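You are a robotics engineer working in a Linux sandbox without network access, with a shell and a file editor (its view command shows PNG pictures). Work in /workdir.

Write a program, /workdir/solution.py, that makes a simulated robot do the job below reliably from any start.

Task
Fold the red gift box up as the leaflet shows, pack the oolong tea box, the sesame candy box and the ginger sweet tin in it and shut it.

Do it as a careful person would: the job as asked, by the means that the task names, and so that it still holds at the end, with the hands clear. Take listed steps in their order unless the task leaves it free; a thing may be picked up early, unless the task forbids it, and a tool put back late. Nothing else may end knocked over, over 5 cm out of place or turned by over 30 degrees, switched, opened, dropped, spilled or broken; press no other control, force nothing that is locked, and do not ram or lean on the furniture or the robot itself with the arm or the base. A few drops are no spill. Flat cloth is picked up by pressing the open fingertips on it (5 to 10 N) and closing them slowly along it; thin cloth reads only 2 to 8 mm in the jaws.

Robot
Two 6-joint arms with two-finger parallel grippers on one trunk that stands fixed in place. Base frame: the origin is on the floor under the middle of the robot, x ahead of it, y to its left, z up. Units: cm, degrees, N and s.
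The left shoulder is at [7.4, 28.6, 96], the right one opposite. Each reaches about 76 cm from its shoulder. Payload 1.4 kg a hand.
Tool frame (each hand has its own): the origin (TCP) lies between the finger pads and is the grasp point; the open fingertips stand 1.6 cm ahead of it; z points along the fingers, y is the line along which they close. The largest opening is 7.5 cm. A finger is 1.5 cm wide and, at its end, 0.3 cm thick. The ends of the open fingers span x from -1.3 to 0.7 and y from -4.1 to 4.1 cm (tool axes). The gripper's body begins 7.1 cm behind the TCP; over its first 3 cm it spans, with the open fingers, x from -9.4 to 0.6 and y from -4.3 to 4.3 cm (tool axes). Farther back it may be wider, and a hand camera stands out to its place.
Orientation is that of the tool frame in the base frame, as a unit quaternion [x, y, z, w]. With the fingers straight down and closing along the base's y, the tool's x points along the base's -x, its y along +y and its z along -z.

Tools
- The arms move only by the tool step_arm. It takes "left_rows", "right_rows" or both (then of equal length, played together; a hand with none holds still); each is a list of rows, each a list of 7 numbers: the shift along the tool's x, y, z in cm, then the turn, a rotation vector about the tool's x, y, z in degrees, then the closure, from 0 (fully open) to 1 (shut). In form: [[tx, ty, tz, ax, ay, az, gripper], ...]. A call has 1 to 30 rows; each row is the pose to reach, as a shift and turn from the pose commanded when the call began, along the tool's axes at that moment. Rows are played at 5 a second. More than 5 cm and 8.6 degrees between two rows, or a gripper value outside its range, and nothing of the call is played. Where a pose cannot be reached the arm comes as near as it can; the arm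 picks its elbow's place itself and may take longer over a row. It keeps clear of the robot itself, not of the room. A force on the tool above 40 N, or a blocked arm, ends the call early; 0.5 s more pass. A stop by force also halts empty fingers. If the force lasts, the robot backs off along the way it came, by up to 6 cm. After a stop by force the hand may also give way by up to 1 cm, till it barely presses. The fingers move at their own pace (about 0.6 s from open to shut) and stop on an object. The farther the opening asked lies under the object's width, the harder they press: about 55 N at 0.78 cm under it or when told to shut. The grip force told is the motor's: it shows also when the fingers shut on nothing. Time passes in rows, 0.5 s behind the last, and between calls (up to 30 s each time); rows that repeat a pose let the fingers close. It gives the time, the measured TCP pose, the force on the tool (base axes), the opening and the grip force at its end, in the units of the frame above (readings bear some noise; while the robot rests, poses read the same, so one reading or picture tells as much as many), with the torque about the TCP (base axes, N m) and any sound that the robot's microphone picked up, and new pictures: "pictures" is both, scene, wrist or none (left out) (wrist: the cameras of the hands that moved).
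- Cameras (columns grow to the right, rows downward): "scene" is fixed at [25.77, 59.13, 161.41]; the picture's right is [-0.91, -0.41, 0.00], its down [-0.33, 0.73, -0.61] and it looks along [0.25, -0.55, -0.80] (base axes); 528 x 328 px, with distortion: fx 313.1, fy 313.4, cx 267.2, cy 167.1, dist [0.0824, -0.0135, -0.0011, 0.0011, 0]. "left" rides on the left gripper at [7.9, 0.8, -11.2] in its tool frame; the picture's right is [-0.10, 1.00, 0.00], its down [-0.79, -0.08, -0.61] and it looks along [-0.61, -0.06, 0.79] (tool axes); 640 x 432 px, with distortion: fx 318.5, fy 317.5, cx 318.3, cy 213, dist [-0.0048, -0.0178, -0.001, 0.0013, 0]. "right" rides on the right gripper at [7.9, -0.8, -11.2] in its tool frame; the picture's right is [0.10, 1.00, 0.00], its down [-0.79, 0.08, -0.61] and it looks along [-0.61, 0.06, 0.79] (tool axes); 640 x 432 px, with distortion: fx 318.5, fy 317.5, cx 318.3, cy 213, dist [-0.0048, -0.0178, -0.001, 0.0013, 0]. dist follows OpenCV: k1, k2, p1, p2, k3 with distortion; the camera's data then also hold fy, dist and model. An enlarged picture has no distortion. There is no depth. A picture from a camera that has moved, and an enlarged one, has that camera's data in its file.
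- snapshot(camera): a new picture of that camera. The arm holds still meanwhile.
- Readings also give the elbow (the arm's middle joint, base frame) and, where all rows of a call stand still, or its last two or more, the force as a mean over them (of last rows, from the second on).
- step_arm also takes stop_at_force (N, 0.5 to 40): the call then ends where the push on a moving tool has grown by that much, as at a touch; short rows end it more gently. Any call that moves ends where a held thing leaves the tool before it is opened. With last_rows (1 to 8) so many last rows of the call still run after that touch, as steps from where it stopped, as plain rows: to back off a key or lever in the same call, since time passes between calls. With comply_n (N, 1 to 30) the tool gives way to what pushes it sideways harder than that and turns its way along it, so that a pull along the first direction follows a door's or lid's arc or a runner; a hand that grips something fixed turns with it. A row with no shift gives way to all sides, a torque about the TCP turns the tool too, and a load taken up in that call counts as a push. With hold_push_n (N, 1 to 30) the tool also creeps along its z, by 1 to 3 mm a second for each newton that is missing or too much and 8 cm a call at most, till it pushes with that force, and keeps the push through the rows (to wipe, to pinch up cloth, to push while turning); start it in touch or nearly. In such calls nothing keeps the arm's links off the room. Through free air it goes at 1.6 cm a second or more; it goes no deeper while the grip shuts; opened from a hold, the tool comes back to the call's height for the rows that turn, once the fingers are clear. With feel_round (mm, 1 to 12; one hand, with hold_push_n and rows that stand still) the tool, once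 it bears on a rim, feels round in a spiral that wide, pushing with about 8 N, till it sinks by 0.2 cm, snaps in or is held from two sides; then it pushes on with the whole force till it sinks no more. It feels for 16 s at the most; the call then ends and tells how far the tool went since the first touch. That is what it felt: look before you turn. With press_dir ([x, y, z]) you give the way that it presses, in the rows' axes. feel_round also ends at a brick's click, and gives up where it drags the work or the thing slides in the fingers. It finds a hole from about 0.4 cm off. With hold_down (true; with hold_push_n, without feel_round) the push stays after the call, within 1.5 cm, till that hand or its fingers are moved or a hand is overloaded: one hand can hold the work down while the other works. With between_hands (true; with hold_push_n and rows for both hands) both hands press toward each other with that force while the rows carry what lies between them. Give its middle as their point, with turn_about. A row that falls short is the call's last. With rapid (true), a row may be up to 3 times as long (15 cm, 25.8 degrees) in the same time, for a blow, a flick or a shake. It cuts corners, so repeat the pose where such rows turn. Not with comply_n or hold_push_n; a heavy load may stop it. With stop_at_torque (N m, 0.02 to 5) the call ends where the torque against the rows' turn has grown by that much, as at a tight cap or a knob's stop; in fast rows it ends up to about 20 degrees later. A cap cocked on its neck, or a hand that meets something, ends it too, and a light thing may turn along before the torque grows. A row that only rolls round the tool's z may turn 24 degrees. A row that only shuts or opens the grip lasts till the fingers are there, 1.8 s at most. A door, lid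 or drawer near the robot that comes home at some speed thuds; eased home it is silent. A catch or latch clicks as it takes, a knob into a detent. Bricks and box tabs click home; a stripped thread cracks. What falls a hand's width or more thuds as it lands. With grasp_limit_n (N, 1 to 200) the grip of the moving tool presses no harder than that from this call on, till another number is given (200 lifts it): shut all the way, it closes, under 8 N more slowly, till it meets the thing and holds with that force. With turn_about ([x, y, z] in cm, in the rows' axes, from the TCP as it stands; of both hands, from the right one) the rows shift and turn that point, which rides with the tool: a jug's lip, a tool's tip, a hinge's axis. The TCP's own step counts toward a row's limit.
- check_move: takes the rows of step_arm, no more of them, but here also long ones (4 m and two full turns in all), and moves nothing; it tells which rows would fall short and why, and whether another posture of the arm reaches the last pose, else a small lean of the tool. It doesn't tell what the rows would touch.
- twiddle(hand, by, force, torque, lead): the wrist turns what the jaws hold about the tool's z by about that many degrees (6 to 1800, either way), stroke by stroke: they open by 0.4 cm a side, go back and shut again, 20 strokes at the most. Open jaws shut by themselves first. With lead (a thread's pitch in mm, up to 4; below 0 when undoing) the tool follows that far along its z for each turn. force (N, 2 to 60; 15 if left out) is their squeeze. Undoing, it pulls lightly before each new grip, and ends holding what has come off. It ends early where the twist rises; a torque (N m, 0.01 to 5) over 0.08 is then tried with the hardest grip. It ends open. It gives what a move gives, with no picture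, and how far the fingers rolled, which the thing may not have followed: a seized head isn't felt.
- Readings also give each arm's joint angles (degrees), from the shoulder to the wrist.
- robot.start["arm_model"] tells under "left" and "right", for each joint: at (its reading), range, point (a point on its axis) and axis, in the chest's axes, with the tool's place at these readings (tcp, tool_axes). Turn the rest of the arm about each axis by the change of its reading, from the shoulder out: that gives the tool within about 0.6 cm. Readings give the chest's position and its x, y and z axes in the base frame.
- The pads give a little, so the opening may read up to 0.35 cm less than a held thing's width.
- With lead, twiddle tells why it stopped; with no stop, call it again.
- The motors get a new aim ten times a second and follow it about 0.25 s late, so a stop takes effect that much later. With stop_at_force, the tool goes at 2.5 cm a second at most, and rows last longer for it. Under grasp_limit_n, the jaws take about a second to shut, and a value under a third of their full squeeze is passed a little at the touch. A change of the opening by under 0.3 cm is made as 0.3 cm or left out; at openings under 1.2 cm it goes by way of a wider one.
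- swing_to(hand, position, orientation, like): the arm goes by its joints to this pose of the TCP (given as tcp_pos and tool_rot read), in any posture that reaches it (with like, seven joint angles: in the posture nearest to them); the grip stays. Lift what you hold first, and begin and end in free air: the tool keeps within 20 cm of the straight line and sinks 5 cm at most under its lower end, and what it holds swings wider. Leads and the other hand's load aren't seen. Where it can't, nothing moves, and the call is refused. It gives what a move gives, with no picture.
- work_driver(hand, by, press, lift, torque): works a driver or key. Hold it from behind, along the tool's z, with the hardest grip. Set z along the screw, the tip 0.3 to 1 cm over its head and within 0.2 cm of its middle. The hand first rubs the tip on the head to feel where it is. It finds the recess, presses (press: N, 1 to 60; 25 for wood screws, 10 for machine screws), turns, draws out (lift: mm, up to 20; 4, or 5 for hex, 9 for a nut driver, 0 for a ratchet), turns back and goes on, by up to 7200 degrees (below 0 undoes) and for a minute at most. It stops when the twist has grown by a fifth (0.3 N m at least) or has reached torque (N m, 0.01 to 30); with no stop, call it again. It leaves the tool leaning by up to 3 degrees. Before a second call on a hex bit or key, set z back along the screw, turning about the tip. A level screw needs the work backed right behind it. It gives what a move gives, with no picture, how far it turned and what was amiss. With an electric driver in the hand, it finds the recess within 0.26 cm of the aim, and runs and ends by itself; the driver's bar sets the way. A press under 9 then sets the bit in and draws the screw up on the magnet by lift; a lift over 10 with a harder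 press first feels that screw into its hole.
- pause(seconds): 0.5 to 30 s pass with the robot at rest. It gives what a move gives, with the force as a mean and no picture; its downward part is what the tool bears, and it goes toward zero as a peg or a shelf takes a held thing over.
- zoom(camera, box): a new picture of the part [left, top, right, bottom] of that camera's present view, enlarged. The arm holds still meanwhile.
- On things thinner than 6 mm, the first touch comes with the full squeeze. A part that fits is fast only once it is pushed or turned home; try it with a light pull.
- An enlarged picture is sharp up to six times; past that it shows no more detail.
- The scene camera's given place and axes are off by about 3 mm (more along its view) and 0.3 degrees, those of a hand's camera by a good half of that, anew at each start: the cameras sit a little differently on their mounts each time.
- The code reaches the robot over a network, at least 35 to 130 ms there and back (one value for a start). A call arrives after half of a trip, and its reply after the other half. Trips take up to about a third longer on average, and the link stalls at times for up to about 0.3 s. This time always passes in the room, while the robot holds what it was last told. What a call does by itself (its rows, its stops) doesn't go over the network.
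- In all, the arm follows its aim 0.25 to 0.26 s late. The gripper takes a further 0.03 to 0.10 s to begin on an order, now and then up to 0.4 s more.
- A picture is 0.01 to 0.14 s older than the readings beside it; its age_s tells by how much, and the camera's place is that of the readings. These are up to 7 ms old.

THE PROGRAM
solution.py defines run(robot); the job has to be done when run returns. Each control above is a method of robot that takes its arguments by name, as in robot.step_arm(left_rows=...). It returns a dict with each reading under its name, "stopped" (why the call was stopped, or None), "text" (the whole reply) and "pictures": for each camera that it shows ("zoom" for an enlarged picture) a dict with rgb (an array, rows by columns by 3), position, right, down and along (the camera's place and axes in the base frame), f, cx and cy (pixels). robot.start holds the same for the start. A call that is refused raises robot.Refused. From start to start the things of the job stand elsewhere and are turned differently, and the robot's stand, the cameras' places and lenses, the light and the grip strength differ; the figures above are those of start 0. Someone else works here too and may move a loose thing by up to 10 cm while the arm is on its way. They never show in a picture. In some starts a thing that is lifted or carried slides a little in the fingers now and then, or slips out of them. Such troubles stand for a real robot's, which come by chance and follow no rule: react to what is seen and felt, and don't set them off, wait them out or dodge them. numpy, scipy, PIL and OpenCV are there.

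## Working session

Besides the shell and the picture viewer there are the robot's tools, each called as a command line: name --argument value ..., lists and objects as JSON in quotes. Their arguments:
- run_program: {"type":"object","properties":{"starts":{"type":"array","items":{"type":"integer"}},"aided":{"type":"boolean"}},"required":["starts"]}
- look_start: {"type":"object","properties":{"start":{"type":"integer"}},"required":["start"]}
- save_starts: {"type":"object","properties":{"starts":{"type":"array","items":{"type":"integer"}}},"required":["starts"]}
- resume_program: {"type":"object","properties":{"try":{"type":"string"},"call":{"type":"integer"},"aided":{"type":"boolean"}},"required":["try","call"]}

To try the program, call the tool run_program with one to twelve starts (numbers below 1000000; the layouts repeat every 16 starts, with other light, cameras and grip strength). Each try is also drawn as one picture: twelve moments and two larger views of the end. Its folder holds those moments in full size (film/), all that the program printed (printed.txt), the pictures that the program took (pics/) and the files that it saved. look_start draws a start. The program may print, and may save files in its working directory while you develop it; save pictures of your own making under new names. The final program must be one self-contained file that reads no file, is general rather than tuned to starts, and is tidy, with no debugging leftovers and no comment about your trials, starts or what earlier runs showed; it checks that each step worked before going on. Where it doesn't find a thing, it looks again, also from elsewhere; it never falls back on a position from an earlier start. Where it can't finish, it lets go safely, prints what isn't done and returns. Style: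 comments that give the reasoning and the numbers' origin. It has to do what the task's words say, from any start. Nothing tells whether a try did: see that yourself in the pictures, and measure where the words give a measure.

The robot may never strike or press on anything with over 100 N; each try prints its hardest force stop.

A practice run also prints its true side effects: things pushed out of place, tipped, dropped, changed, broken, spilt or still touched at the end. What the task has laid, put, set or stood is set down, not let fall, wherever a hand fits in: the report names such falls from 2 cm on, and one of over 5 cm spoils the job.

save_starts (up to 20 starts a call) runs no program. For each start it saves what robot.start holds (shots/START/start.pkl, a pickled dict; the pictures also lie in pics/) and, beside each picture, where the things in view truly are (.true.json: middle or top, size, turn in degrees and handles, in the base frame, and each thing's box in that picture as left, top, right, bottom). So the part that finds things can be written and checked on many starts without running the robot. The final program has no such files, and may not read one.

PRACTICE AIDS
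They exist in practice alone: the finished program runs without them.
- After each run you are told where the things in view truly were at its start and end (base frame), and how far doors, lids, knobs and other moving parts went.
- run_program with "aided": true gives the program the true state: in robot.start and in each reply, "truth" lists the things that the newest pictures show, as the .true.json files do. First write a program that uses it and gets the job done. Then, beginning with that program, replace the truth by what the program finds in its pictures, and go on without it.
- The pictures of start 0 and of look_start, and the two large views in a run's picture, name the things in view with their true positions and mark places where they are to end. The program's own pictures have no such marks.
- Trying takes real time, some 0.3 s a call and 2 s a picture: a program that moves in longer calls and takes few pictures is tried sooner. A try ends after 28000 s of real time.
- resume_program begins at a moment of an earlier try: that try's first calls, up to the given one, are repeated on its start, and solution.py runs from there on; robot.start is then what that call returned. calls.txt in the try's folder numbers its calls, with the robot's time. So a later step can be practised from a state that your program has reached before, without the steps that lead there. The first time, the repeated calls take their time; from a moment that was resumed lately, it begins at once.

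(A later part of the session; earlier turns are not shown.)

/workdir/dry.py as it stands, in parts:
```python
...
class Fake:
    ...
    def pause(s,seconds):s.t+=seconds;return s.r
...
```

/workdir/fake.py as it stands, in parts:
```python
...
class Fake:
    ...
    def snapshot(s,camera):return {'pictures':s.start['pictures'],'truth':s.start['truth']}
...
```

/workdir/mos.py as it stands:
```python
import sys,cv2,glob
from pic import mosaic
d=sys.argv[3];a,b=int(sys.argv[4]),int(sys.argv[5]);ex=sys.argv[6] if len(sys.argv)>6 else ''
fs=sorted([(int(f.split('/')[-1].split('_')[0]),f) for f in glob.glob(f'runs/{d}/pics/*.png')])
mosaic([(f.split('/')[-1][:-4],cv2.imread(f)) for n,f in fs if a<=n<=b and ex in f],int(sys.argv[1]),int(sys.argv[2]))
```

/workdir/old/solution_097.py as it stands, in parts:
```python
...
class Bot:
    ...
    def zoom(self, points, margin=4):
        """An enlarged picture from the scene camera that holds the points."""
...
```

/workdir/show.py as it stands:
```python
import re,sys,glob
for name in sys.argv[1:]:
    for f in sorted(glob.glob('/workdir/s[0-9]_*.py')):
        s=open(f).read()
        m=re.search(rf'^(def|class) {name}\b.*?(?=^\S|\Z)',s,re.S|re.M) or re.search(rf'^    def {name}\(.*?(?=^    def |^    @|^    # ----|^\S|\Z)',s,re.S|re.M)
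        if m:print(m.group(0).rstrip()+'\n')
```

View /workdir/v.png

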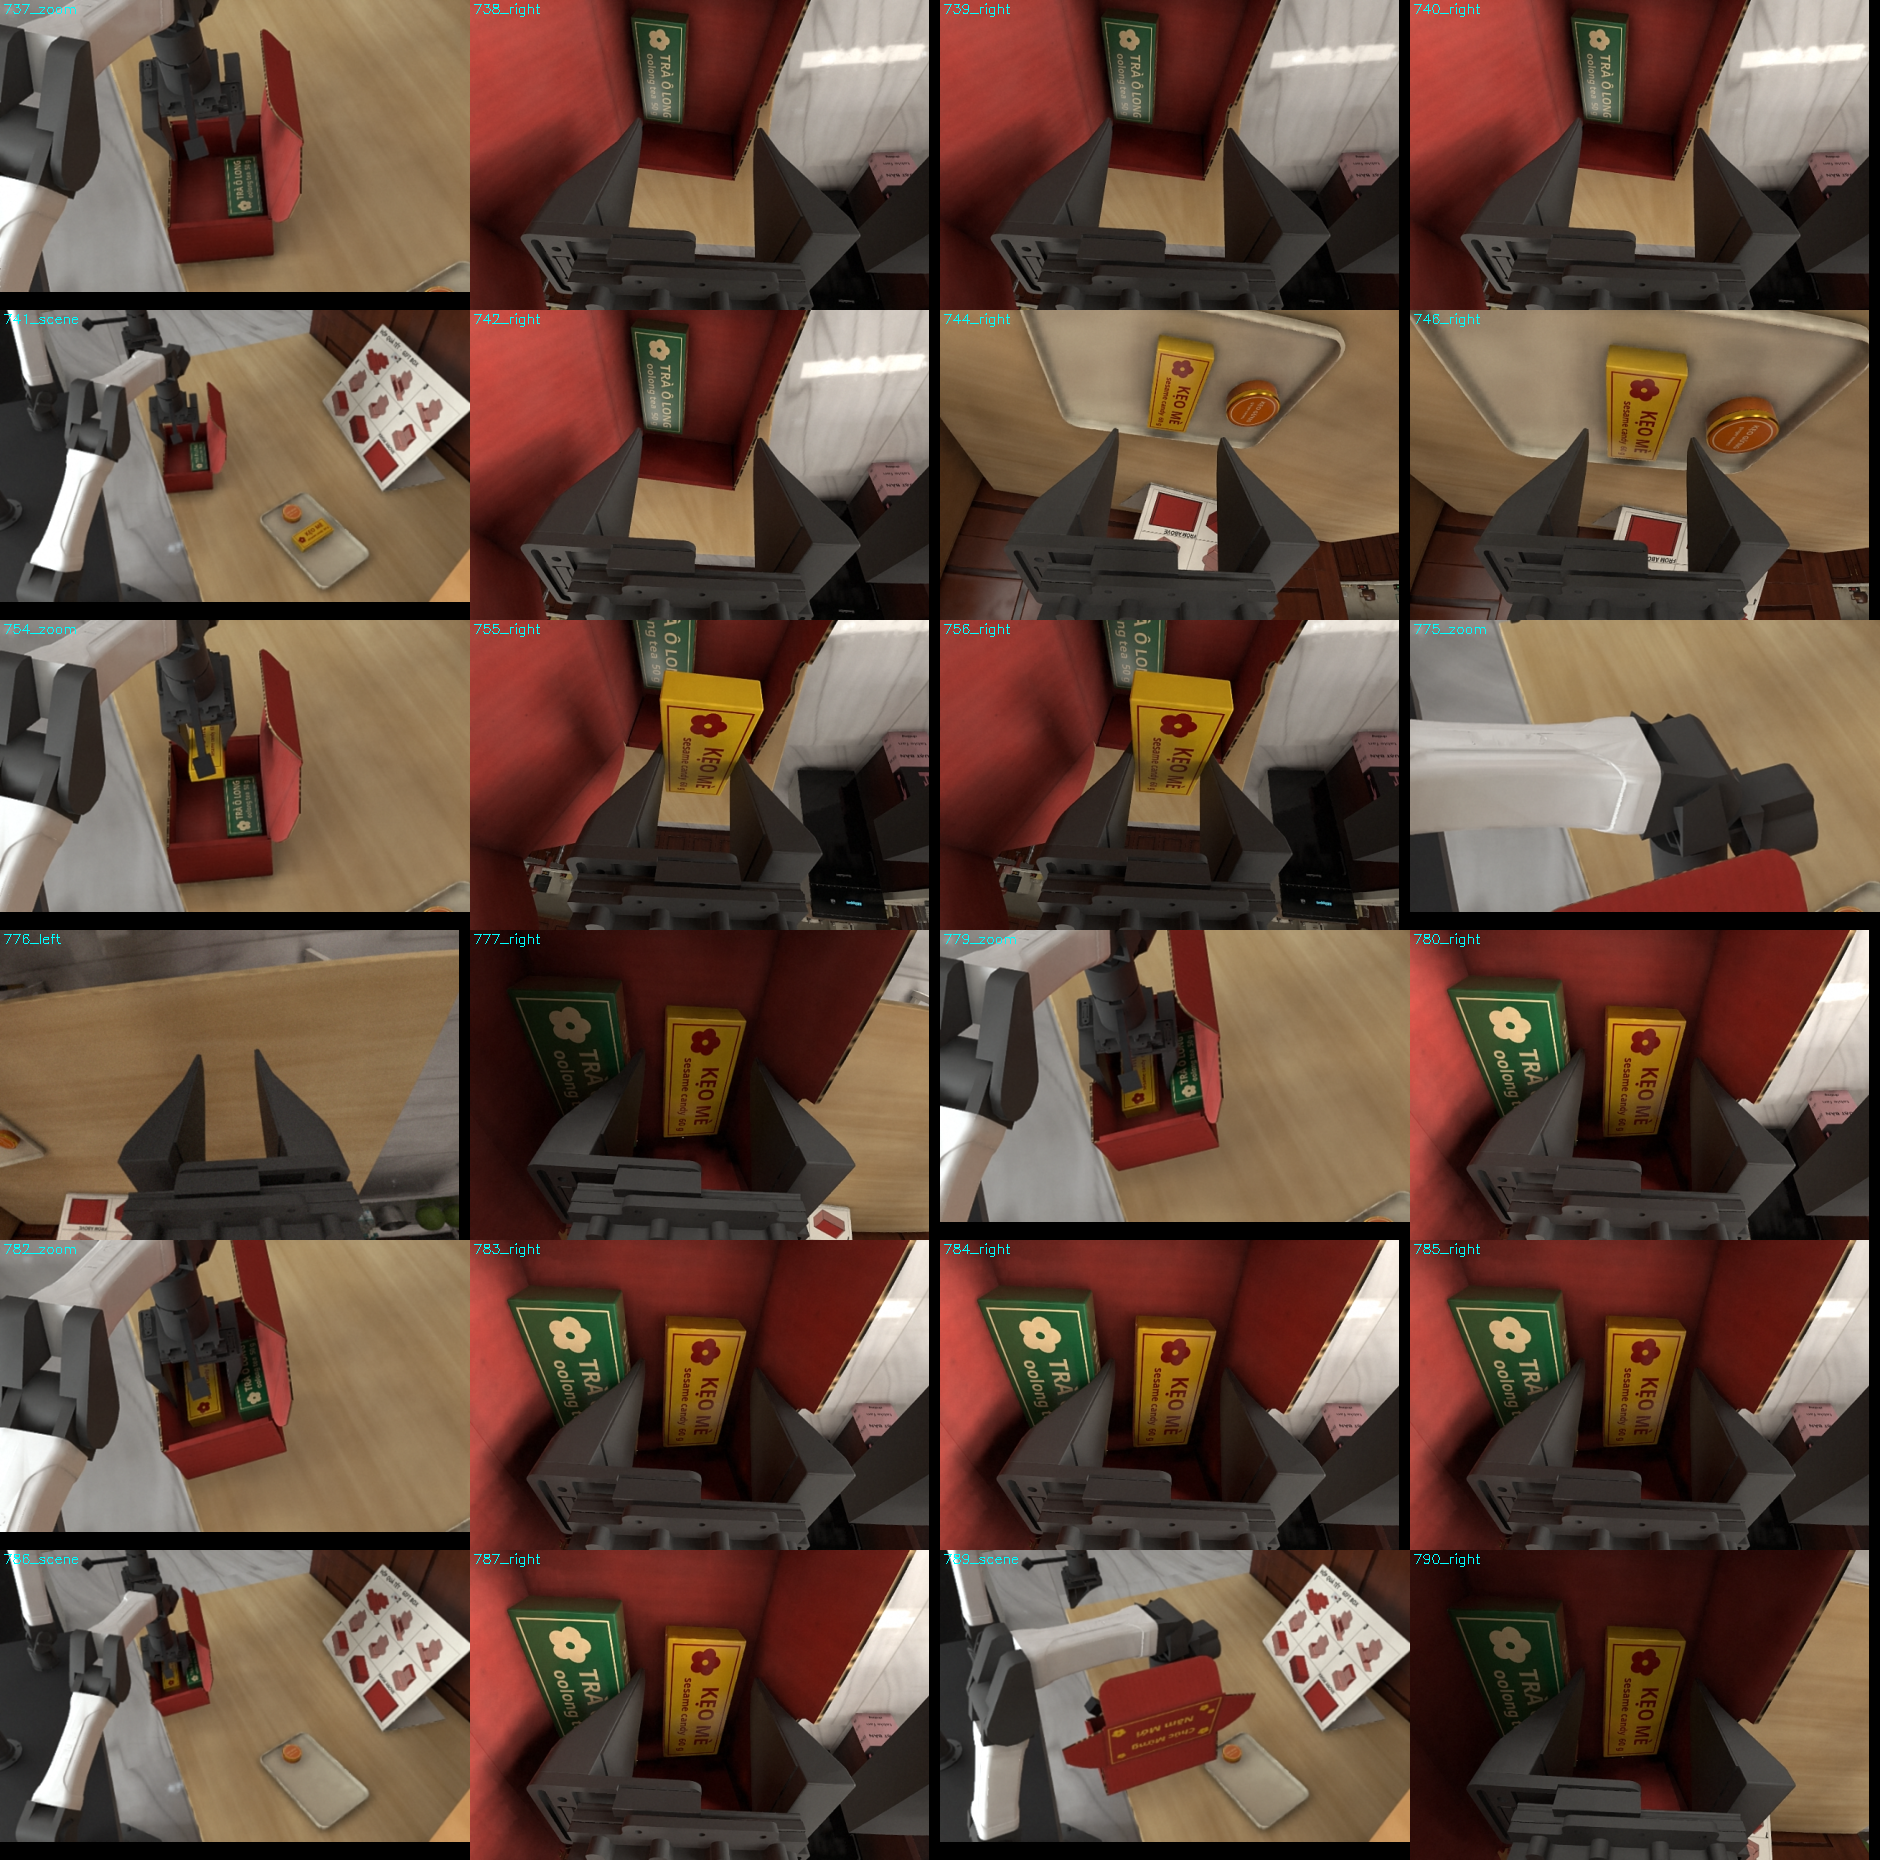

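```bash
cd /workdir; awk '$1>130 {printf "%s:%s:%s ", $1,$2,substr($4,1,4)}' runs/097_start187/calls.txt; echo; python3 show.py back_wall front_wall lift_edge; python3 mos.py 6 320 097_start187 150 400 zoom; grep -n "^def \|^class " s5_fold.py
```

```text
131:153.3:step 132:155.8:step 133:160.2:step 134:162.3:step 135:162.4:zoom 136:162.5:snap 137:164.1:step 138:164.1:snap 139:166.2:step 140:170.0:step 141:170.1:snap 142:171.2:step 143:172.6:step 144:173.4:step 145:174.2:step 146:174.9:step 147:175.7:step 148:176.5:step 149:177.3:step 150:178.1:step 151:178.8:step 152:179.6:step 153:181.6:step 154:212.2:paus 155:215.0:step 156:216.2:step 157:218.6:step 158:218.7:zoom 159:218.8:snap 160:221.3:step 161:221.3:zoom 162:221.4:snap 163:223.7:step 164:227.1:step 165:227.2:zoom 166:230.1:step 167:230.2:snap 168:232.7:step 169:232.7:snap 170:235.2:step 171:235.2:snap 172:238.3:step 173:241.5:step 174:242.1:paus 175:245.1:step 176:245.2:zoom 177:245.2:snap 178:250.0:step 179:250.1:snap 180:251.0:step 181:252.4:step 182:253.6:step 183:254.5:step 184:256.3:step 185:257.4:step 186:258.4:step 187:259.4:step 188:260.4:step 189:261.5:step 190:262.4:step 191:263.6:step 192:264.8:step 193:266.1:step 194:267.2:step 195:268.2:step 196:269.2:step 197:289.8:paus 198:293.0:step 199:294.3:step 200:294.4:zoom 201:294.5:snap 202:296.7:step 203:296.7:zoom 204:296.8:snap 205:299.1:step 206:300.6:step 207:302.7:step 208:303.9:step 209:305.1:step 210:306.4:step 211:307.6:step 212:308.8:step 213:309.8:step 214:310.8:step 215:331.4:paus 216:334.4:step 217:335.8:step 218:335.8:zoom 219:335.9:snap 220:339.5:step 221:340.3:step 222:340.3:zoom 223:340.4:snap 224:342.9:step 225:346.1:step 226:346.2:zoom 227:348.8:step 228:348.9:zoom 229:349.0:snap 230:351.4:step 231:352.7:step 232:354.5:step 233:356.5:step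 234:356.6:zoom 235:356.7:snap 236:359.2:step 237:359.2:zoom 238:359.3:snap 239:361.6:step 240:362.4:step 241:364.2:step 242:366.1:step 243:366.2:zoom 244:366.3:snap 245:367.9:step 246:368.0:zoom 247:368.1:snap 248:370.4:step 249:371.3:step 250:373.4:step 251:374.4:step 252:375.4:step 253:376.6:step 254:377.9:step 255:379.1:step 256:380.2:step 257:381.2:step 258:382.2:step 259:402.8:paus 260:405.8:step 261:407.3:step 262:407.4:zoom 263:407.5:snap 264:409.2:step 265:409.3:zoom 266:409.4:snap 267:411.6:step 268:412.9:step 269:415.2:step 270:416.2:step 271:417.3:step 272:418.5:step 273:419.7:step 274:420.9:step 275:421.9:step 276:422.8:step 277:443.4:paus 278:446.4:step 279:448.0:step 280:448.1:zoom 281:448.1:snap 282:450.8:step 283:452.6:step 284:454.9:step 285:459.4:step 
def back_wall(b):
    """It has to stay at 87 or more, or its ears will stand up in the way of the side walls' tops."""
    held_at = None

    def with_floor_held(action, *arguments):
        nonlocal held_at
        if held_at is None or np.abs((b.box.place - held_at) / (2, 2.5, 6)).max() > 1:
            if held_at is not None:
                leave_floor(b)
            bring_back(b)
            hold_floor(b)
            held_at = b.box.place.copy()
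        attempt(b, 'left', action, *arguments)

    for push in (6, 7, 8, 6, 7, 8):
        if b.angle('back wall') >= 35:
            break
        if b.box.point('tuck flap', (0, 32, 0))[2] < 1.4:
            with_floor_held(lift_lid, push)
        if b.box.point('tuck flap', (0, 32, 0))[2] >= 1.4:
            with_floor_held(turn_page)
    if b.angle('back wall') < 30:
        raise Stuck('the lid cannot be lifted')
    target = 147.5
    for _ in range(4):
        for enough in (57, 50, 50):
            if b.angle('back wall') < enough:
                with_floor_held(prebend_back)
        if held_at is not None:
            leave_floor(b)
            held_at = None
        bring_back(b)
        attempt(b, 'left', fold_back, target)
        if b.angle('back wall') >= 87:
            break
        target += 3 * (b.angle('back wall') > 70)
    b.park('right', 'left')
    if b.angle('back wall') < 80:
        raise Stuck('the back wall does not stay up')

def front_wall(b):
    """It need not stay quite upright, as it will be held in the fingers."""
    push = 15
    for _ in range(5):
        if b.angle('front wall') < 7:
            attempt(b, 'right', lift_front)
        if b.angle('front wall') >= 7:
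            attempt(b, 'right', fold_front, push)
        if b.angle('front wall') >= 76:
            return
        push += 4 * (b.angle('front wall') > 60)
    raise Stuck('the front wall does not stay up')

4:def find_blank(b):
20:def find_tray(b, views):
30:def survey(b):
49:def way_to(b, goal, holder_gap=lambda place: 9):
81:def drag_goal(hand, xy, height, force=None):
89:def notch_holds(start, way):
101:def apart_by(place, other):
106:def part_ways(b, goal):
120:def drag_tracks(b, goal, slips):
153:def drag(b, tracks):
190:def lay_out(b):
210:class Grip:
280:def let_go(b):
287:def hold(b, hand, place=None, angle=90.5, wide=False):
315:def attempt(b, hand, action, *arguments):
325:def lift_front(b):
368:def on_wall(b, wall, angle, push=0, drag_down=0, radius=5.4):
379:def ears_of(wall):
383:def ease_off(b, hand, wall):
388:def fold_front(b, push):
408:def front_wall(b):
426:def hold_floor(b):
433:def leave_floor(b):
437:def lift_lid(b, push):
467:def on_page(b, angle, radius, closure=1, pull=0, lift=0):
474:def turn_page(b):
510:def behind_wall(b, angle, by):
514:def prebend_back(b):
529:def set_backstop(b):
536:def push_back_wall(b, start):
545:def overfold_back(b, target):
570:def bend_lid_back(b, push):
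583:def fold_back(b, target):
606:def bring_back(b):
615:def back_wall(b):
656:def wall_place(b):
672:def fold_flap(b, hand, flap, touch, entry, parents):
732:def on_ear(b, hand, which, angle, push=0, back=0, clear=0):
754:def fold_ears(b, hand):
769:def on_wing(b, hand, angle, push=0, back=0, radius=None, lid=None):
782:def fold_wing(b, hand):
802:def lift_side(b, hand, push):
838:def stand_back_wall(b, hand):
855:def on_side(b, hand, outer, bend, radius, push=0, back=0, gap=None):
868:def raise_side(b, hand, radius):
895:def hoist_side(b, hand):
918:def regrasp_side(b, hand):
929:def roll_side(b, hand, radius):
946:def on_hem(b, hand, x, y, z, width, press=0, lean=38):
956:def slacken(b, hand):
969:def close_hem(b, hand):
984:def click_side(b, hand):
1014:def side_keys(b, hand):
1029:def end_ears(b, hand):
1039:def end_wall(b, hand):
1064:def on_tuck(b, lid, tuck, off=0, closure=1):
1072:def twist_tuck(b):
1090:def fold_tuck(b):
1102:def astride(b, lid, tuck, force=(0, 0), width=JAWS, back=0):
1110:def on_lid(b, lid, press, tilt, width=JAWS, back=0):
1117:def close_lid(b, choosy):
1158:def press_lid(b, way):
1170:def press_again(b):
1176:def before_tuck(b, lid, tuck, off=0):
1183:def on_corner(b, up=0, back=0, press=0):
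1190:def open_lid(b):
1215:def shut(b):
```

View /workdir/v.png

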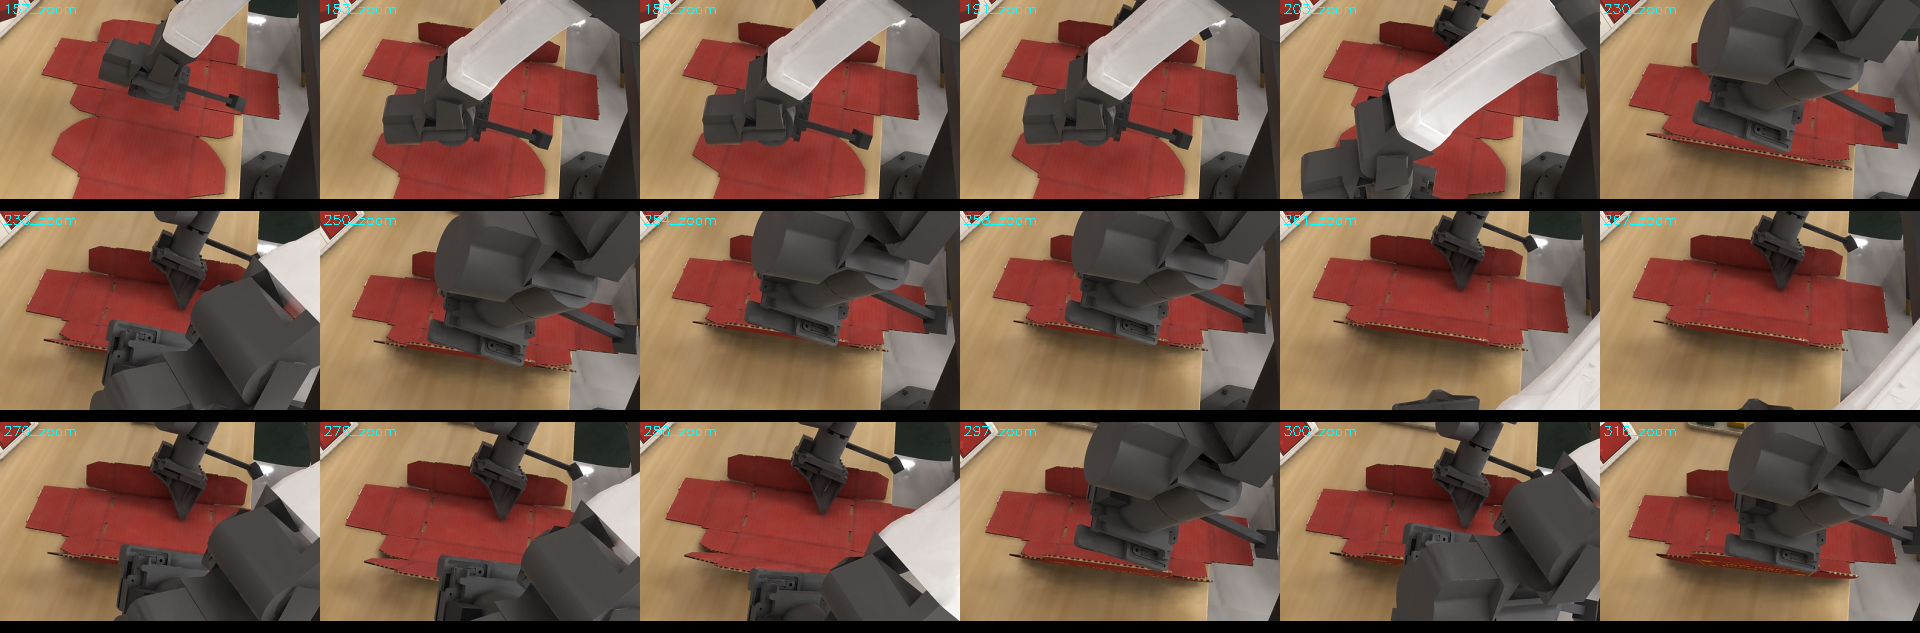

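```bash
cd /workdir; sed -n 315,324p s5_fold.py; sed -n 421,614p s5_fold.py; python3 mos.py 6 320 097_start187 203 400 left
```

```text
def attempt(b, hand, action, *arguments):
    """Do one try of something; if the hand is stopped by force, draw it back and tell so."""
    try:
        return action(b, *arguments)
    except Bumped:
        b.back_off(hand)
        b.see(hand, moved=3)
        return False



FLOOR_HOLDER = rot_y(-18) @ aimed(90, 27, 180)      # the right hand, reaching over the front wall
BACKSTOP = aimed(88, 52, 180)


def hold_floor(b):
    b.approach('right', lambda: b.at((LINE, -3, 11), FLOOR_HOLDER, 1))
    b.move('right', *[b.at((LINE, y, z), FLOOR_HOLDER) for y, z in ((0, 7), (.4, 2), (.2, .3))], speed=2)
    b.move('right', b.at((LINE, .2, .3), FLOOR_HOLDER, force=(0, 2, -20)), speed=1)
    b.see(guess={'front wall': (b.angle('front wall') - 5, 7)})     # the hand leans on it a little


def leave_floor(b):
    b.move('right', *[b.at((LINE, y, z), FLOOR_HOLDER) for y, z in ((.2, .6), (-.8, 5), (-3, 10))], speed=2)


def lift_lid(b, push):
    """Take the far edge of the tuck flap up by friction, as with the front wall."""
    R, back = aimed(270, 10, 180), vec(0, -1, 0)
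    point = finger(R, back)

    def pad(y, z, force=None):
        return b.at((LINE, y, z), R, 0, point, force)

    def on_edge(a, force):
        give = min(1, a / 16)       # the two outer creases give a little under the pull
        edge = b.box.point('tuck flap', (0, 32, -HALF_CARD), {'back wall': a, 'lid': 13 * give, 'tuck flap': 4 * give})
        inward = (vec(0, DEPTH, 0) - edge) / np.linalg.norm(vec(0, DEPTH, 0) - edge)
        turned = rot_y(-.6 * min(a, 25)) @ aimed(270, ramp(a, (0, 10), (20, 18)), 180)
        return b.at(edge + inward * min(a / 100, .2) + (LINE, 0, z0), turned, 0, point,
                    force * inward + min(1.5, a / 4) * vec(0, -sin(a), cos(a)))

    b.travel('left', pad(30, 10))
    b.look('left')
    b.move('left', pad(33.2, 2), pad(33, .1), pad(33, .1, (0, 0, -3)), speed=1.5)
    b.look('left')
    z0 = b.tip('left', point)[2]
    b.move('left', pad(32, z0, (0, -4, -3)), pad(32, z0, (0, -1 - push, -3)), speed=.6)
    b.look('left')
    b.move('left', *[on_edge(a, push) for a in (0, 1, 2, 3, 5)], speed=.4)
    b.move('left', *[on_edge(a, push) for a in (8, 12, 16, 20, 24)], speed=1)
    b.wait(2)
    b.move('left', on_edge(16, 2), on_edge(8, 1), pad(35, 3), speed=1.5)
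    b.see('left', guess={'back wall': (0, 2), 'lid': (7, 5), 'tuck flap': (1, 2)})


def on_page(b, angle, radius, closure=1, pull=0, lift=0):
    """The left hand's pinch on the tuck flap, in polar terms about the back wall's crease."""
    R = rot_x(max(angle + 4, 34) - 90) @ rot_y(-ramp(angle, (5, 35), (80, 30))) @ DOWN
    return b.at(vec(-4, DEPTH + radius * cos(angle), HALF_CARD + radius * sin(angle)), R, closure, np.zeros(3),
                rot_x(angle) @ (0, pull, lift))


def turn_page(b):
    """Turn back wall, lid and tuck flap over like a page; a pull keeps the outer creases straight."""
    R = b.box.R.T @ on_page(b, 0, 0).R
    _, y, z = b.box.point('tuck flap', (0, 30, 0)) - (0, DEPTH, HALF_CARD)
    start, radius = max(12, np.degrees(np.arctan2(z, y))), np.hypot(y, z) + .7

    def under(y, z):
        return b.at((-3.4, y, z), R, .3, finger(R, (0, -1, 0), .3))

    if start < 15:
        edge = b.box.point('tuck flap', (0, 32, 0))[1]
        b.travel('left', under(edge + 2.5, 2), wanted=1)
        b.look('left')
        b.track('left', under(edge + 1.5, .8), under(edge - 2.2, .8), speed=1.5)
    else:
        b.approach('left', lambda: on_page(b, start, radius + 6, .3))
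    b.move('left', on_page(b, start - 1, radius, .3), speed=1)
    b.move('left', on_page(b, start, radius, .6), grasp_limit_n=40)
    if b.pinch('left', on_page(b, start, radius, 1), 40):
        radius = np.hypot(*b.tip('left', np.zeros(3))[1:] - (DEPTH, HALF_CARD))
        for a in (16, 22, 28, 34, 40, 46, 56, 68, 80, 92, 100, 105):
            if a > start:
                pull = ramp(a, (16, 3), (22, 7), (46, 7), (70, 3))
                b.track('left', on_page(b, a, radius, 1, pull, 1.5), speed=2, free=vec(0, cos(a), sin(a)))
        b.wait(20)
        b.relax('left')
        b.move('left', *[on_page(b, a, radius, 1, 1) for a in (95, 80, 68, 60)], speed=2)
        start = 60
    b.relax('left')
    b.move('left', on_page(b, start, radius, .3), on_page(b, start - 2, 31, .3), speed=2)
    if start == 60:
        b.see('left', guess={'back wall': (50, 20), 'lid': (9, 5), 'tuck flap': (4, 4)})
    else:
        b.see('left', guess={name: (b.angle(name), 5) for name in ('back wall', 'lid')})


def behind_wall(b, angle, by):
    return on_wall(b, 'back wall', angle).shifted(b.box.R @ by)


def prebend_back(b):
    """While the floor is still held down, bend the wall till the lid meets that hand. About 60
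    degrees stay, and from there on the push on the wall is too light to tip the box up."""
    wall, start = 'back wall', b.angle('back wall')
    b.travel('left', behind_wall(b, start - 14, (-2, 6, 3)))
    b.look('left')
    b.move('left', on_wall(b, wall, start - 14), speed=2)
    b.track('left', *[on_wall(b, wall, a, ramp(a - start, (0, 1), (45, 6.5), (75, 11)), radius=5.1)
                      for a in np.arange(128, start, -9)[::-1]], speed=1.5)
    b.wait(20)
    b.relax('left')
    b.move('left', *[on_wall(b, wall, a) for a in range(110, 45, -10)], behind_wall(b, 50, (-2, 6, 3)), speed=1.5)
    b.see('left', guess={wall: (62, 12), 'lid': (4, 6)})


def set_backstop(b):
    """The right fingertip on the table before the front wall keeps the box from sliding."""
    b.approach('right', lambda: b.at((LINE, -10, 3), BACKSTOP, 1))
    b.track('right', b.at((LINE, -7.9, 1.5), BACKSTOP), b.at((LINE, -6.9, .6), BACKSTOP), speed=1.5)
    b.move('right', b.at((LINE, -6.7, 0), BACKSTOP, force=(0, 3, -14)), speed=1)


def push_back_wall(b, start):
    """The tip slides toward the crease on the way, and its friction helps to keep the floor down.
    Under this load the arm gives, and the wall stays 10 to 15 degrees behind the aim."""
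    b.track('left', *[on_wall(b, 'back wall', a, ramp(a - start, (0, 1), (45, 6.5)) + ramp(a, (95, 0), (140, 5.4)),
                              ramp(a - start, (0, .5), (25, 1.5)) * (a < 110), ramp(a, (65, 5.5), (100, 4.8), (134, 5.3)))
                      for a in np.arange(143, start - 4, -9.5)[::-1]], speed=1.5)
    b.see('left', guess={'back wall': (128, 30), 'lid': (b.angle('lid'), 6)}, moved=2)


def overfold_back(b, target):
    """Press the wall down to the target. Its ears bear on the side walls and have to be bent back,
    which takes 18 to 33 N; near 150 they give way all at once, and the push has to be eased.
    The arm hides most of the wall, so a reading counts only as far as it suits the push."""
    wall, lid = 'back wall', min(b.angle('lid'), 10)
    b.relax('left')
    for push in range(18, 34, 3):
        b.move('left', on_wall(b, wall, 147, push), speed=1)
        b.wait(1)
        usual = ramp(push, (18, 143), (24, 148.5), (33, 154))   # from 146 on the lid lies on the right hand
        guess = {wall: (usual, 7), 'lid': (min(lid, 154 - usual), 6),
                 **dict.fromkeys(ears_of(wall), (-1.9 * (usual - 135), 4))}
        b.see('left', guess=guess, moved=2)
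        if b.angle(wall) < 115:
            return push
        if abs(b.angle(wall) - usual) > 3:
            b.box.angles.update({name: angle for name, (angle, _) in guess.items()})
        if b.angle(wall) >= target:
            break
    push -= ramp(b.angle(wall), (147, 0), (151, 4))
    b.move('left', on_wall(b, wall, 147, push), speed=1)
    b.wait(25)
    return push


def bend_lid_back(b, push):
    """Lifting has left the lid bent forward, where its wings would bar the side walls' way. While
    the wall is still held down, the right hand raises the lid to 120 and so bends it back. With
    no backstop, the wall has to be pressed so steeply that the box stays put by friction."""
    b.move('left', Goal(*b.pose('left'), 1, b.box.R @ (0, -.15 * push, -.85 * push)), speed=1)
    way = [b.at((LINE, y, z), BACKSTOP) for y, z in ((-9.5, 1.5), (-10.5, 5), (-8.5, 8.5), (-4.5, 11))]
    b.relax('right')
    b.track('right', *way, speed=1.5)
    b.wait(8)
    b.relax('right')
    b.move('right', way[-2], b.at((LINE, -16, 7), BACKSTOP), speed=2)


def fold_back(b, target):
    wall, start = 'back wall', b.angle('back wall')
    b.travel('left', behind_wall(b, start - 14, (-2, 6, 3)))
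    set_backstop(b)
    b.look('left')
    b.move('left', on_wall(b, wall, start - 14), speed=2)
    for _ in range(3):
        if b.angle(wall) < 115:
            push_back_wall(b, b.angle(wall))
    push = overfold_back(b, target) if b.angle(wall) >= 115 else 0
    if b.angle(wall) >= 115:
        bend_lid_back(b, push)
        ease_off(b, 'left', wall)
        guess = {wall: (90, 12), 'lid': (-8, 8), **{name: (.7 * b.angle(name), 10) for name in ears_of(wall)}}
    else:
        b.relax('right')
        b.move('right', b.at((LINE, -8.5, .6), BACKSTOP), b.at((LINE, -16, 7), BACKSTOP))
        guess = {wall: (65, 20), 'lid': (b.angle('lid'), 6)}
    b.relax('left')
    b.move('left', on_wall(b, wall, 70), behind_wall(b, 70, (0, 6, 5)), speed=2)
    b.see('left', 'right', guess={**guess, 'front wall': (b.angle('front wall'), 8)}, moved=3)


def bring_back(b):
    """Carry a box that has slid far from its place back there, by the front wall."""
    if np.abs((b.box.place - b.home) / (4, 4.5, 12)).max() > 1:
        b.park('right')
        hold(b, 'left', b.home, 82)
        let_go(b)
        b.see('left', guess={'front wall': (80, 8)})
```

View /workdir/v.png

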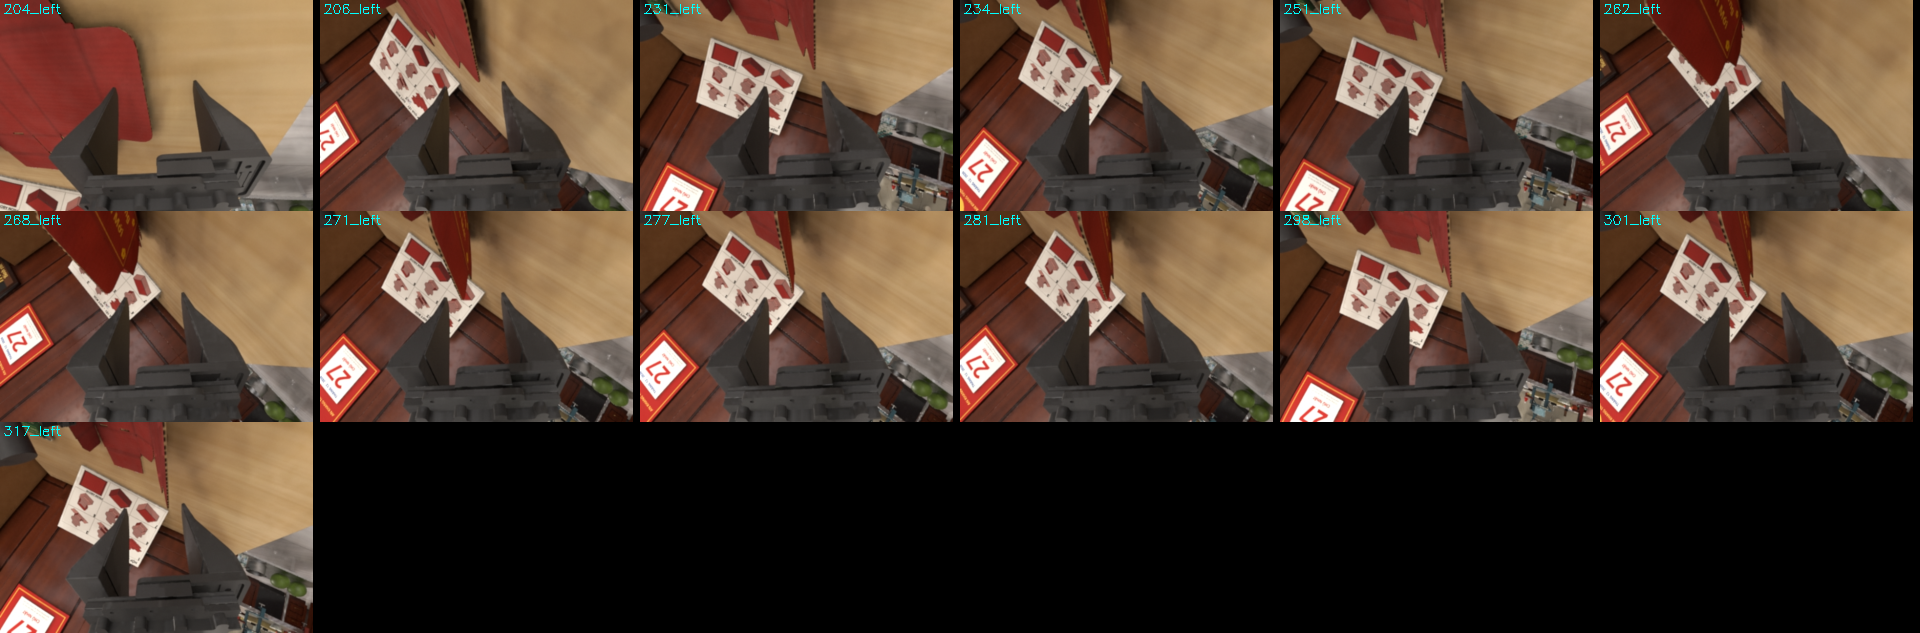

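```bash
cd /workdir; sed -n 368,407p s5_fold.py; python3 show.py settle other_places panel_gap tray_gap trunk_gap; cat t14.py; cp solution.py old/solution_097.py
cat > solution.py <<'E'
def run(robot):
    print(robot.start['text'][:1800])
    print(robot.start.get('truth'))
    r=robot.pause(seconds=.5); print(r['text'][:900])
    robot.snapshot(camera='right'); robot.snapshot(camera='scene'); robot.zoom(camera='scene',box=[100,30,300,200])
E
```

```text
def on_wall(b, wall, angle, push=0, drag_down=0, radius=5.4):
    """A shut fingertip on the outer face of the front or the back wall."""
    if wall == 'front wall':
        s, x, R = -1, -3, aimed(72, ramp(angle, (30, 48), (70, 35)), 190)
    else:
        s, x, R = 1, LINE, rot_y(-10) @ aimed(280, ramp(angle, (60, 58), (90, 45), (125, 30)), 190)
    force = (0, -s * (push * sin(angle) * (1 if push < 12 else .8) + drag_down * cos(angle)),
             push * cos(angle) - drag_down * sin(angle))
    return b.at(b.box.point(wall, (x, s * (DEPTH + radius), -.45), {wall: angle}), R, 1, force=force)


def ears_of(wall):
    return [f'{hand} {wall.split()[0]} ear' for hand in END]


def ease_off(b, hand, wall):
    """Let an overfolded wall rise behind the fingertip."""
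    b.move(hand, on_wall(b, wall, 140, 6), *[on_wall(b, wall, a) for a in range(135, 70, -10)], speed=1.5)


def fold_front(b, push):
    """From 134 on the wall's flat ears bear on the side walls; 15 N take it to about 138."""
    wall, holder, start = 'front wall', aimed(277, 48, 180), b.angle('front wall')
    b.travel('left', b.at((-3, 5.5, 2.5), holder, 1))
    b.look('left')
    b.move('left', b.at((-3, 5.5, .3), holder), b.at((-3, 5.5, .3), holder, force=(0, -3, -18)), speed=1.5)
    before = max(8, start - 15)
    b.travel('right', on_wall(b, wall, before, radius=9), wanted=.8)
    b.look('right')
    b.move('right', on_wall(b, wall, before, radius=5.8))
    b.track('right', *[on_wall(b, wall, a, 6) for a in np.arange(start, 138, 12)], speed=1.5)
    b.relax('right')
    b.move('right', on_wall(b, wall, 145, push), speed=1)
    b.wait(30)
    ease_off(b, 'right', wall)
    b.move('right', on_wall(b, wall, 60, radius=12))
    b.move('left', b.at((-3, 5.5, .5), holder), b.at((-3, 12, 6), holder), speed=2)
    b.see('right', guess={wall: (83, 12), **dict.fromkeys(ears_of(wall), (-8, 10))}, moved=2)


def settle(box, views, moved, names=NAMES, elsewhere=()):
    """Fit the box's place and the cameras' errors to these panels. A wide search can fasten on
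    wrong edges, so what it finds counts only if it explains more of the pictures than a narrow one."""
    among = np.flatnonzero(np.isin(SAMPLE_PANEL, [NAMES.index(name) for name in names]))
    errors, hinges, tried = [view.error.copy() for view in views], creeping(box, 2, names), []
    narrow, wide = (8, 5, 3, 3), (32, 20, 12, 7, 4, 3)
    for place, reaches in ((box.place, narrow), (box.place, wide), *[(place, wide[1:]) for place in elsewhere]):
        trial = Box(place, box.angles)
        for view, error in zip(views, errors):
            view.error = error.copy()
        refine(trial, views, hinges, moved, reaches, among=among)
        strayed = np.concatenate([(view.error - view.prior) / view.doubt for view in views]
                                 + [[(trial.angles[name] - box.angles[name]) / 4 for name in hinges]])
        score = sum(edge_score(view, trial.frames(), among, .1) for view in views) - 3 * strayed @ strayed
        score -= 5 * np.log1p((((trial.place - box.place) / (1, 1, 3) / max(moved, 1)) ** 2).sum())
        tried.append((score, trial, [(view.error, view.hits) for view in views]))
    _, best, fits = max(tried, key=lambda t: t[0])
    box.place, box.angles = best.place, best.angles
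    for view, fit in zip(views, fits):
        view.error, view.hits = fit

def other_places(box, view, still):
    """If panels that have not been turned lie where the picture shows none, the box may have been
    moved: gives the place at which its outline suits the picture better, if there is one."""
    def cost(place):
        return -(view.evidence * view.painted(Box(place, box.angles).frames(), NAMES)).sum()

    missing = -(view.evidence * view.painted(box.frames(), still)).clip(None, 0).sum()
    if missing < 6:
        return []
    axes = np.diag([1, 1, 3])
    starts = [box.place] + [box.place + (7 * cos(a), 7 * sin(a), 0) for a in range(0, 360, 60) if missing > 20]
    best = min((descend(cost, start, axes, (3, 1.5)) for start in starts), key=cost)
    best = descend(cost, best, axes, (.8, .4))
    return [best] if cost(best) < cost(box.place) - 8 else []

def panel_gap(frames, S):
    """Room between spheres and the panels that stand off the table."""
    least = 9.
    for name, (R, t) in frames.items():
        if abs(R[2, 2]) > .995 and t[2] < TABLE + .5:
            continue
        corners = OUTLINE[name]
        local = (S[:, :3] - t) @ R
        edges = np.roll(corners, -1, 0) - corners
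        D = local[:, None, :2] - corners
        along = np.clip((D * edges).sum(2) / (edges * edges).sum(1), 0, 1)
        beside = np.linalg.norm(D - along[..., None] * edges, axis=2).min(1)
        beside[(edges[:, 0] * D[..., 1] >= edges[:, 1] * D[..., 0]).all(1)] = 0
        least = min(least, (np.hypot(beside, local[:, 2]) - HALF_CARD - S[:, 3]).min())
    return least

def tray_gap(tray, S):
    """Room to the tray (16 x 24 cm) with the things on it, which reach 2.6 cm above the table."""
    beside = np.maximum(np.abs((S[:, :2] - tray[:2]) @ rot_z(tray[2])[:2, :2]) - (8, 12), 0)
    above = np.maximum(S[:, 2] - TABLE - 2.8, 0)
    return (np.hypot(np.linalg.norm(beside, axis=1), above) - S[:, 3]).min()

def trunk_gap(S):
    """Room to the two shelves of the trunk that the arms refuse to come near."""
    x, y, z, r = S[:-6].T
    gaps = []
    for front, bottom, top, half in ((20.1, 86.8, 88.7, 45.5), (24.6, 82.8, 85.3, 48.4)):
        apart = [np.maximum(x - front, 0), np.maximum(top - z, z - bottom), np.maximum(abs(y) - half, 0)]
        gaps.append((np.linalg.norm(apart, axis=0) - r).min())
    return min(gaps)

from lib import *
import pickle,glob,sys
np.set_printoptions(precision=1,suppress=True,linewidth=200)
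def load(d,s):
    st,M,box,g,goal,tr,ck=pickle.load(open(d+f'/step{s}.pkl','rb'))
    b=Bot.__new__(Bot);b.__dict__.update(st);b.arm={h:Arm(M['arm_model'][h],np.array(M['chest position']),h) for h in END}
    b.offsets={h:Offsets(b.arm[h]) for h in END}
    for h in END:
        for x in st['seen'][h]:b.offsets[h].add(*x)
    b.box=box and Box(*box);b.goal={};b.grip=None
    b.now={}
    for h in END:
        p,R=b.command[h];q=b.arm[h].solve(p,R)[0]
        b.now.update({h+'_tcp_pos':list(p),h+'_tool_rot':list(Rotation.from_matrix(R).as_quat()),h+'_joint angles':list(np.insert(q,2,0)),h+'_width':1})
    return b
if __name__=='__main__':
  for d in sorted(glob.glob('runs/086_start*')):
    for s,h in ((3,'right'),(5,'left')):
        try:b=load(d,s+1 if glob.glob(d+f'/step{s+1}.pkl') else s)
        except Exception as e:continue
        b.box.place=[vec(*map(float,re.search(r'\[(.*)\]',l).group(1).split())) for l in open(d+'/log.txt') if 'place end_ears' in l][(s-3)//2]
        a=load(d,s).angle(h+' back ear')
        G=[on_ear(b,h,'back',a,back=4.5,clear=1.8),on_ear(b,h,'back',a,back=2,clear=1.8),on_ear(b,h,'back',a,clear=1.5),on_ear(b,h,'back',a,1),on_ear(b,h,'back',-10,1),on_ear(b,h,'back',20,1),on_ear(b,h,'back',60,0,7)]
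        print(d[-2:],h,b.box.place,'%.0f'%a,np.array([b.arm[h].solve(*b.aim(h,g))[0][2] for g in G]),np.array([b.arm[h].solve(g.p,g.R)[0][2] for g in G[:2]]))
  print(b.arm['left'].low,b.arm['left'].high)
```

resume_program --try "097_start188" --call 715 --aided true

```text
start 188: the program ran to its end; ended at 1144 s after 4 calls; force stops 2, the hardest at 51 N; side effects: gift box is still touched; gift box front is still touched; picture: runs/098_start188/film.png
truly, at the start (base frame, cm): red gift box middle [44.1, 18.1, 74.1], turned -87.0 degrees; oolong tea box middle [64.2, -31.4, 75.5], turned 14.0 degrees; red gift box inside top [44.5, 18.2, 74.3], turned -87.0 degrees; sesame candy box middle [62.3, -24.0, 75.3], turned 14.0 degrees; ginger sweet tin middle [60.5, -16.4, 75.3], turned 14.0 degrees; red gift box front wall middle [34.4, 17.5, 74.1], turned to 0.0 degrees (shut 90.0, open 0.0); red gift box right front ear middle [35.3, 4.7, 74.1], turned to -0.0 degrees (shut 90.0, open 0.0); red gift box left front ear middle [33.7, 30.4, 74.1], turned to -0.0 degrees (shut 90.0, open 0.0); red gift box right outer wall middle [45.0, 4.4, 74.1], turned to 0.0 degrees (shut 90.0, open 0.0); red gift box left outer wall middle [43.3, 31.9, 74.1], turned to 0.0 degrees (shut 90.0, open 0.0); red gift box back wall middle [53.9, 18.7, 74.1], turned to -0.0 degrees (shut 90.0, open 0.0); red gift box right wall top middle [45.2, 0.7, 74.1], turned to 0.0 degrees (shut 90.0, open 0.0); red gift box left wall top middle [43.1, 35.6, 74.1], turned to 0.0 degrees (shut 90.0, open 0.0); red gift box right back ear middle [54.6, 5.9, 74.1], turned to 0.0 degrees (shut 90.0, open 0.0); red gift box right inner wall middle [45.4, -3.0, 74.1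], turned to 0.0 degrees (shut 90.0, open 0.0); red gift box left back ear middle [53.0, 31.6, 74.1], turned to 0.0 degrees (shut 90.0, open 0.0)
truly, at the end (base frame, cm): red gift box middle [39.2, 9.9, 74.1], turned -104.0 degrees; oolong tea box middle [43.0, 10.3, 75.4], turned 76.0 degrees; red gift box inside top [39.6, 9.8, 74.3], turned -104.0 degrees; sesame candy box middle [37.3, 12.5, 75.2], turned 74.0 degrees; ginger sweet tin middle [60.5, -16.4, 75.3], turned 14.0 degrees; red gift box front wall middle [33.0, 11.5, 77.5], turned to 88.8 degrees (shut 90.0, open 0.0); red gift box back wall middle [45.5, 8.3, 77.6], turned to 89.6 degrees (shut 90.0, open 0.0); red gift box left inner wall middle [41.6, 19.2, 77.6], turned to 90.1 degrees (shut 90.0, open 0.0); red gift box left front ear middle [38.2, 20.5, 77.5], turned to 89.6 degrees (shut 90.0, open 0.0); red gift box right inner wall middle [36.9, 0.5, 77.6], turned to 90.1 degrees (shut 90.0, open 0.0); red gift box left outer wall middle [41.8, 19.9, 77.6], turned to 89.6 degrees (shut 90.0, open 0.0); red gift box right front ear middle [33.3, 1.1, 77.5], turned to 89.6 degrees (shut 90.0, open 0.0); red gift box right outer wall middle [36.7, -0.2, 77.6], turned to 89.6 degrees (shut 90.0, open 0.0); red gift box left wall top middle [41.7, 19.6, 81.0], turned to 89.3 degrees (shut 90.0, open 0.0); red gift box left back ear middle [45.1, 18.7, 77.4], turned to 89.6 degrees (shut 90.0, open 0.0); red gift box right wall top middle [36.8, 0.2, 81.0], turned to 89.3 degrees (shut 90.0, open 0.0)
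truly, parts that move: red gift box front wall turns from 90 (shut) to 0 (open) degrees: 0 at the start, 0 to 144.6 on the way, 88.8 at the end; red gift box right front ear turns from 90 (shut) to 0 (open) degrees: -0 at the start, -22.7 to 155.2 on the way, 89.6 at the end; red gift box left front ear turns from 90 (shut) to 0 (open) degrees: -0 at the start, -22.7 to 148.9 on the way, 89.6 at the end; red gift box right outer wall turns from 90 (shut) to 0 (open) degrees: 0 at the start, 0 to 90.5 on the way, 89.6 at the end; red gift box left outer wall turns from 90 (shut) to 0 (open) degrees: 0 at the start, 0 to 90.4 on the way, 89.6 at the end; red gift box back wall turns from 90 (shut) to 0 (open) degrees: -0 at the start, -0 to 159.7 on the way, 89.6 at the end; red gift box right wall top turns from 90 (shut) to 0 (open) degrees: 0 at the start, -0.2 to 90.8 on the way, 89.3 at the end; red gift box left wall top turns from 90 (shut) to 0 (open) degrees: 0 at the start, 0 to 99.1 on the way, 89.3 at the end
, 'axis': [0.97, -0.25, 0.0], 'pivot': [41.8, 19.3, 81.0], 'now': 90.1, 'shut_open': [90.0, 0.0]}, {'name': 'red gift box left front ear', 'centre': [38.4, 20.5, 77.5], 'handles': [[40.7, 19.9, 77.2]], 'moves': 'turns', 'axis': [0.03, -0.01, -1.0], 'pivot': [35.6, 21.2, 77.6], 'now': 89.6, 'shut_open': [90.0, 0.0]}, {'name': 'red gift box right inner wall', 'centre': [37.0, 0.6, 77.6], 'handles': [[37.0, 0.6, 75.0]], 'moves': 'turns', 'axis': [-0.97, 0.25, 0.0], 'pivot': [37.0, 0.5, 81.0], 'now': 90.1, 'shut_open': [90.0, 0.0]}, {'name': 'red gift box right front ear', 'centre': [33.4, 1.1, 77.5], 'handles': [[35.7, 0.5, 77.2]], 'moves': 'turns', 'axis': [-0.03, 0.01, 1.0], 'pivot': [30.6, 1.8, 77.6], 'now': 89.6, 'shut_open': [90.0, 0.0]}, {'name': 'red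 gift box left outer wall', 'centre': [42.0, 19.9, 77.6], 'moves': 'turns', 'axis': [0.97, -0.25, 0.0], 'pivot': [42.0, 19.9, 74.1], 'now': 89.6, 'shut_open': [90.0, 0.0]}, {'name': 'red gift box right outer wall', 'centre': [36.9, -0.1, 77.6], 'moves': 'turns', 'axis': [-0.97, 0.25, 0.0], 'pivot': [36.9, -0.1, 74.1], 'now': 89.6, 'shut_open': [90.0, 0.0]}, {'name': 'red gift box left wall top', 'centre': [41.9, 19.6, 81.0], 'moves': 'turns', 'axis': [0.97, -0.25, 0.0], 'pivot': [42.0, 19.9, 80.9], 'now': 89.3, 'shut_open': [90.0, 0.0]}, {'name': 'red gift box left back ear', 'centre': [45.4, 18.7, 77.4], 'handles': [[43.1, 19.3, 77.1]], 'moves': 'turns', 'axis': [0.01, 0.0, 1.0], 'pivot': [48.1, 18.0, 77.6], 'now': 89.6, 'shut_open': [90.0, 0.0]}, {'name': 'red gift box right wall top', 'centre': [36.9, 0.2, 81.0], 'moves': 'turns', 'axis': [-0.97, 0.25, 0.0], 'pivot': [36.8, -0.2, 80.9], 'now': 89.3, 'shut_open': [90.0, 0.0]}]
t: 1144.1
left_tcp_pos: [32.62, 37.15, 95.84]
left_tool_rot: [-0.017, 1.0, -0.007, -0.009]
left_force: [-0.5, -0.9, -0.5]
left_mean force: [0.05, 0.23, 0.08]
left_torque: [-0.03, -0.02, 0.01]
left_width: 3.4
left_gripper_force: 0.0
left_joint angles: [-13.5, 11.4, 0.0, 97.2, 72.6, 89.4, -11.6]
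left_elbow: [12.99, 31.69, 121.9]
right_tcp_pos: [36.74, 12.42, 76.68]
right_tool_rot: [-0.613, 0.785, 0.082, 0.05]
right_force: [-4.2, -5.7, 3.1]
right_mean force: [-3.48, -5.34, 2.3]
right_torque: [-0.05, -0.03, -0.01]
right_width: 5.54
right_gripper_force: 0.2
right_joint angles: [53.5, 77.9, 0.0, 26.9, 67.1, 82.5, -21.9]
right_elbow: [22.48, -7.7, 101.61]
chest position: [0.01, -0.0, 96.0]
chest axes: [[1.0, 0.0, 0.0], [0.0, 1.0, 0.0], [0.0, 0.0, 1.0]]
stops so far: 2, the hardest at 51 N
```

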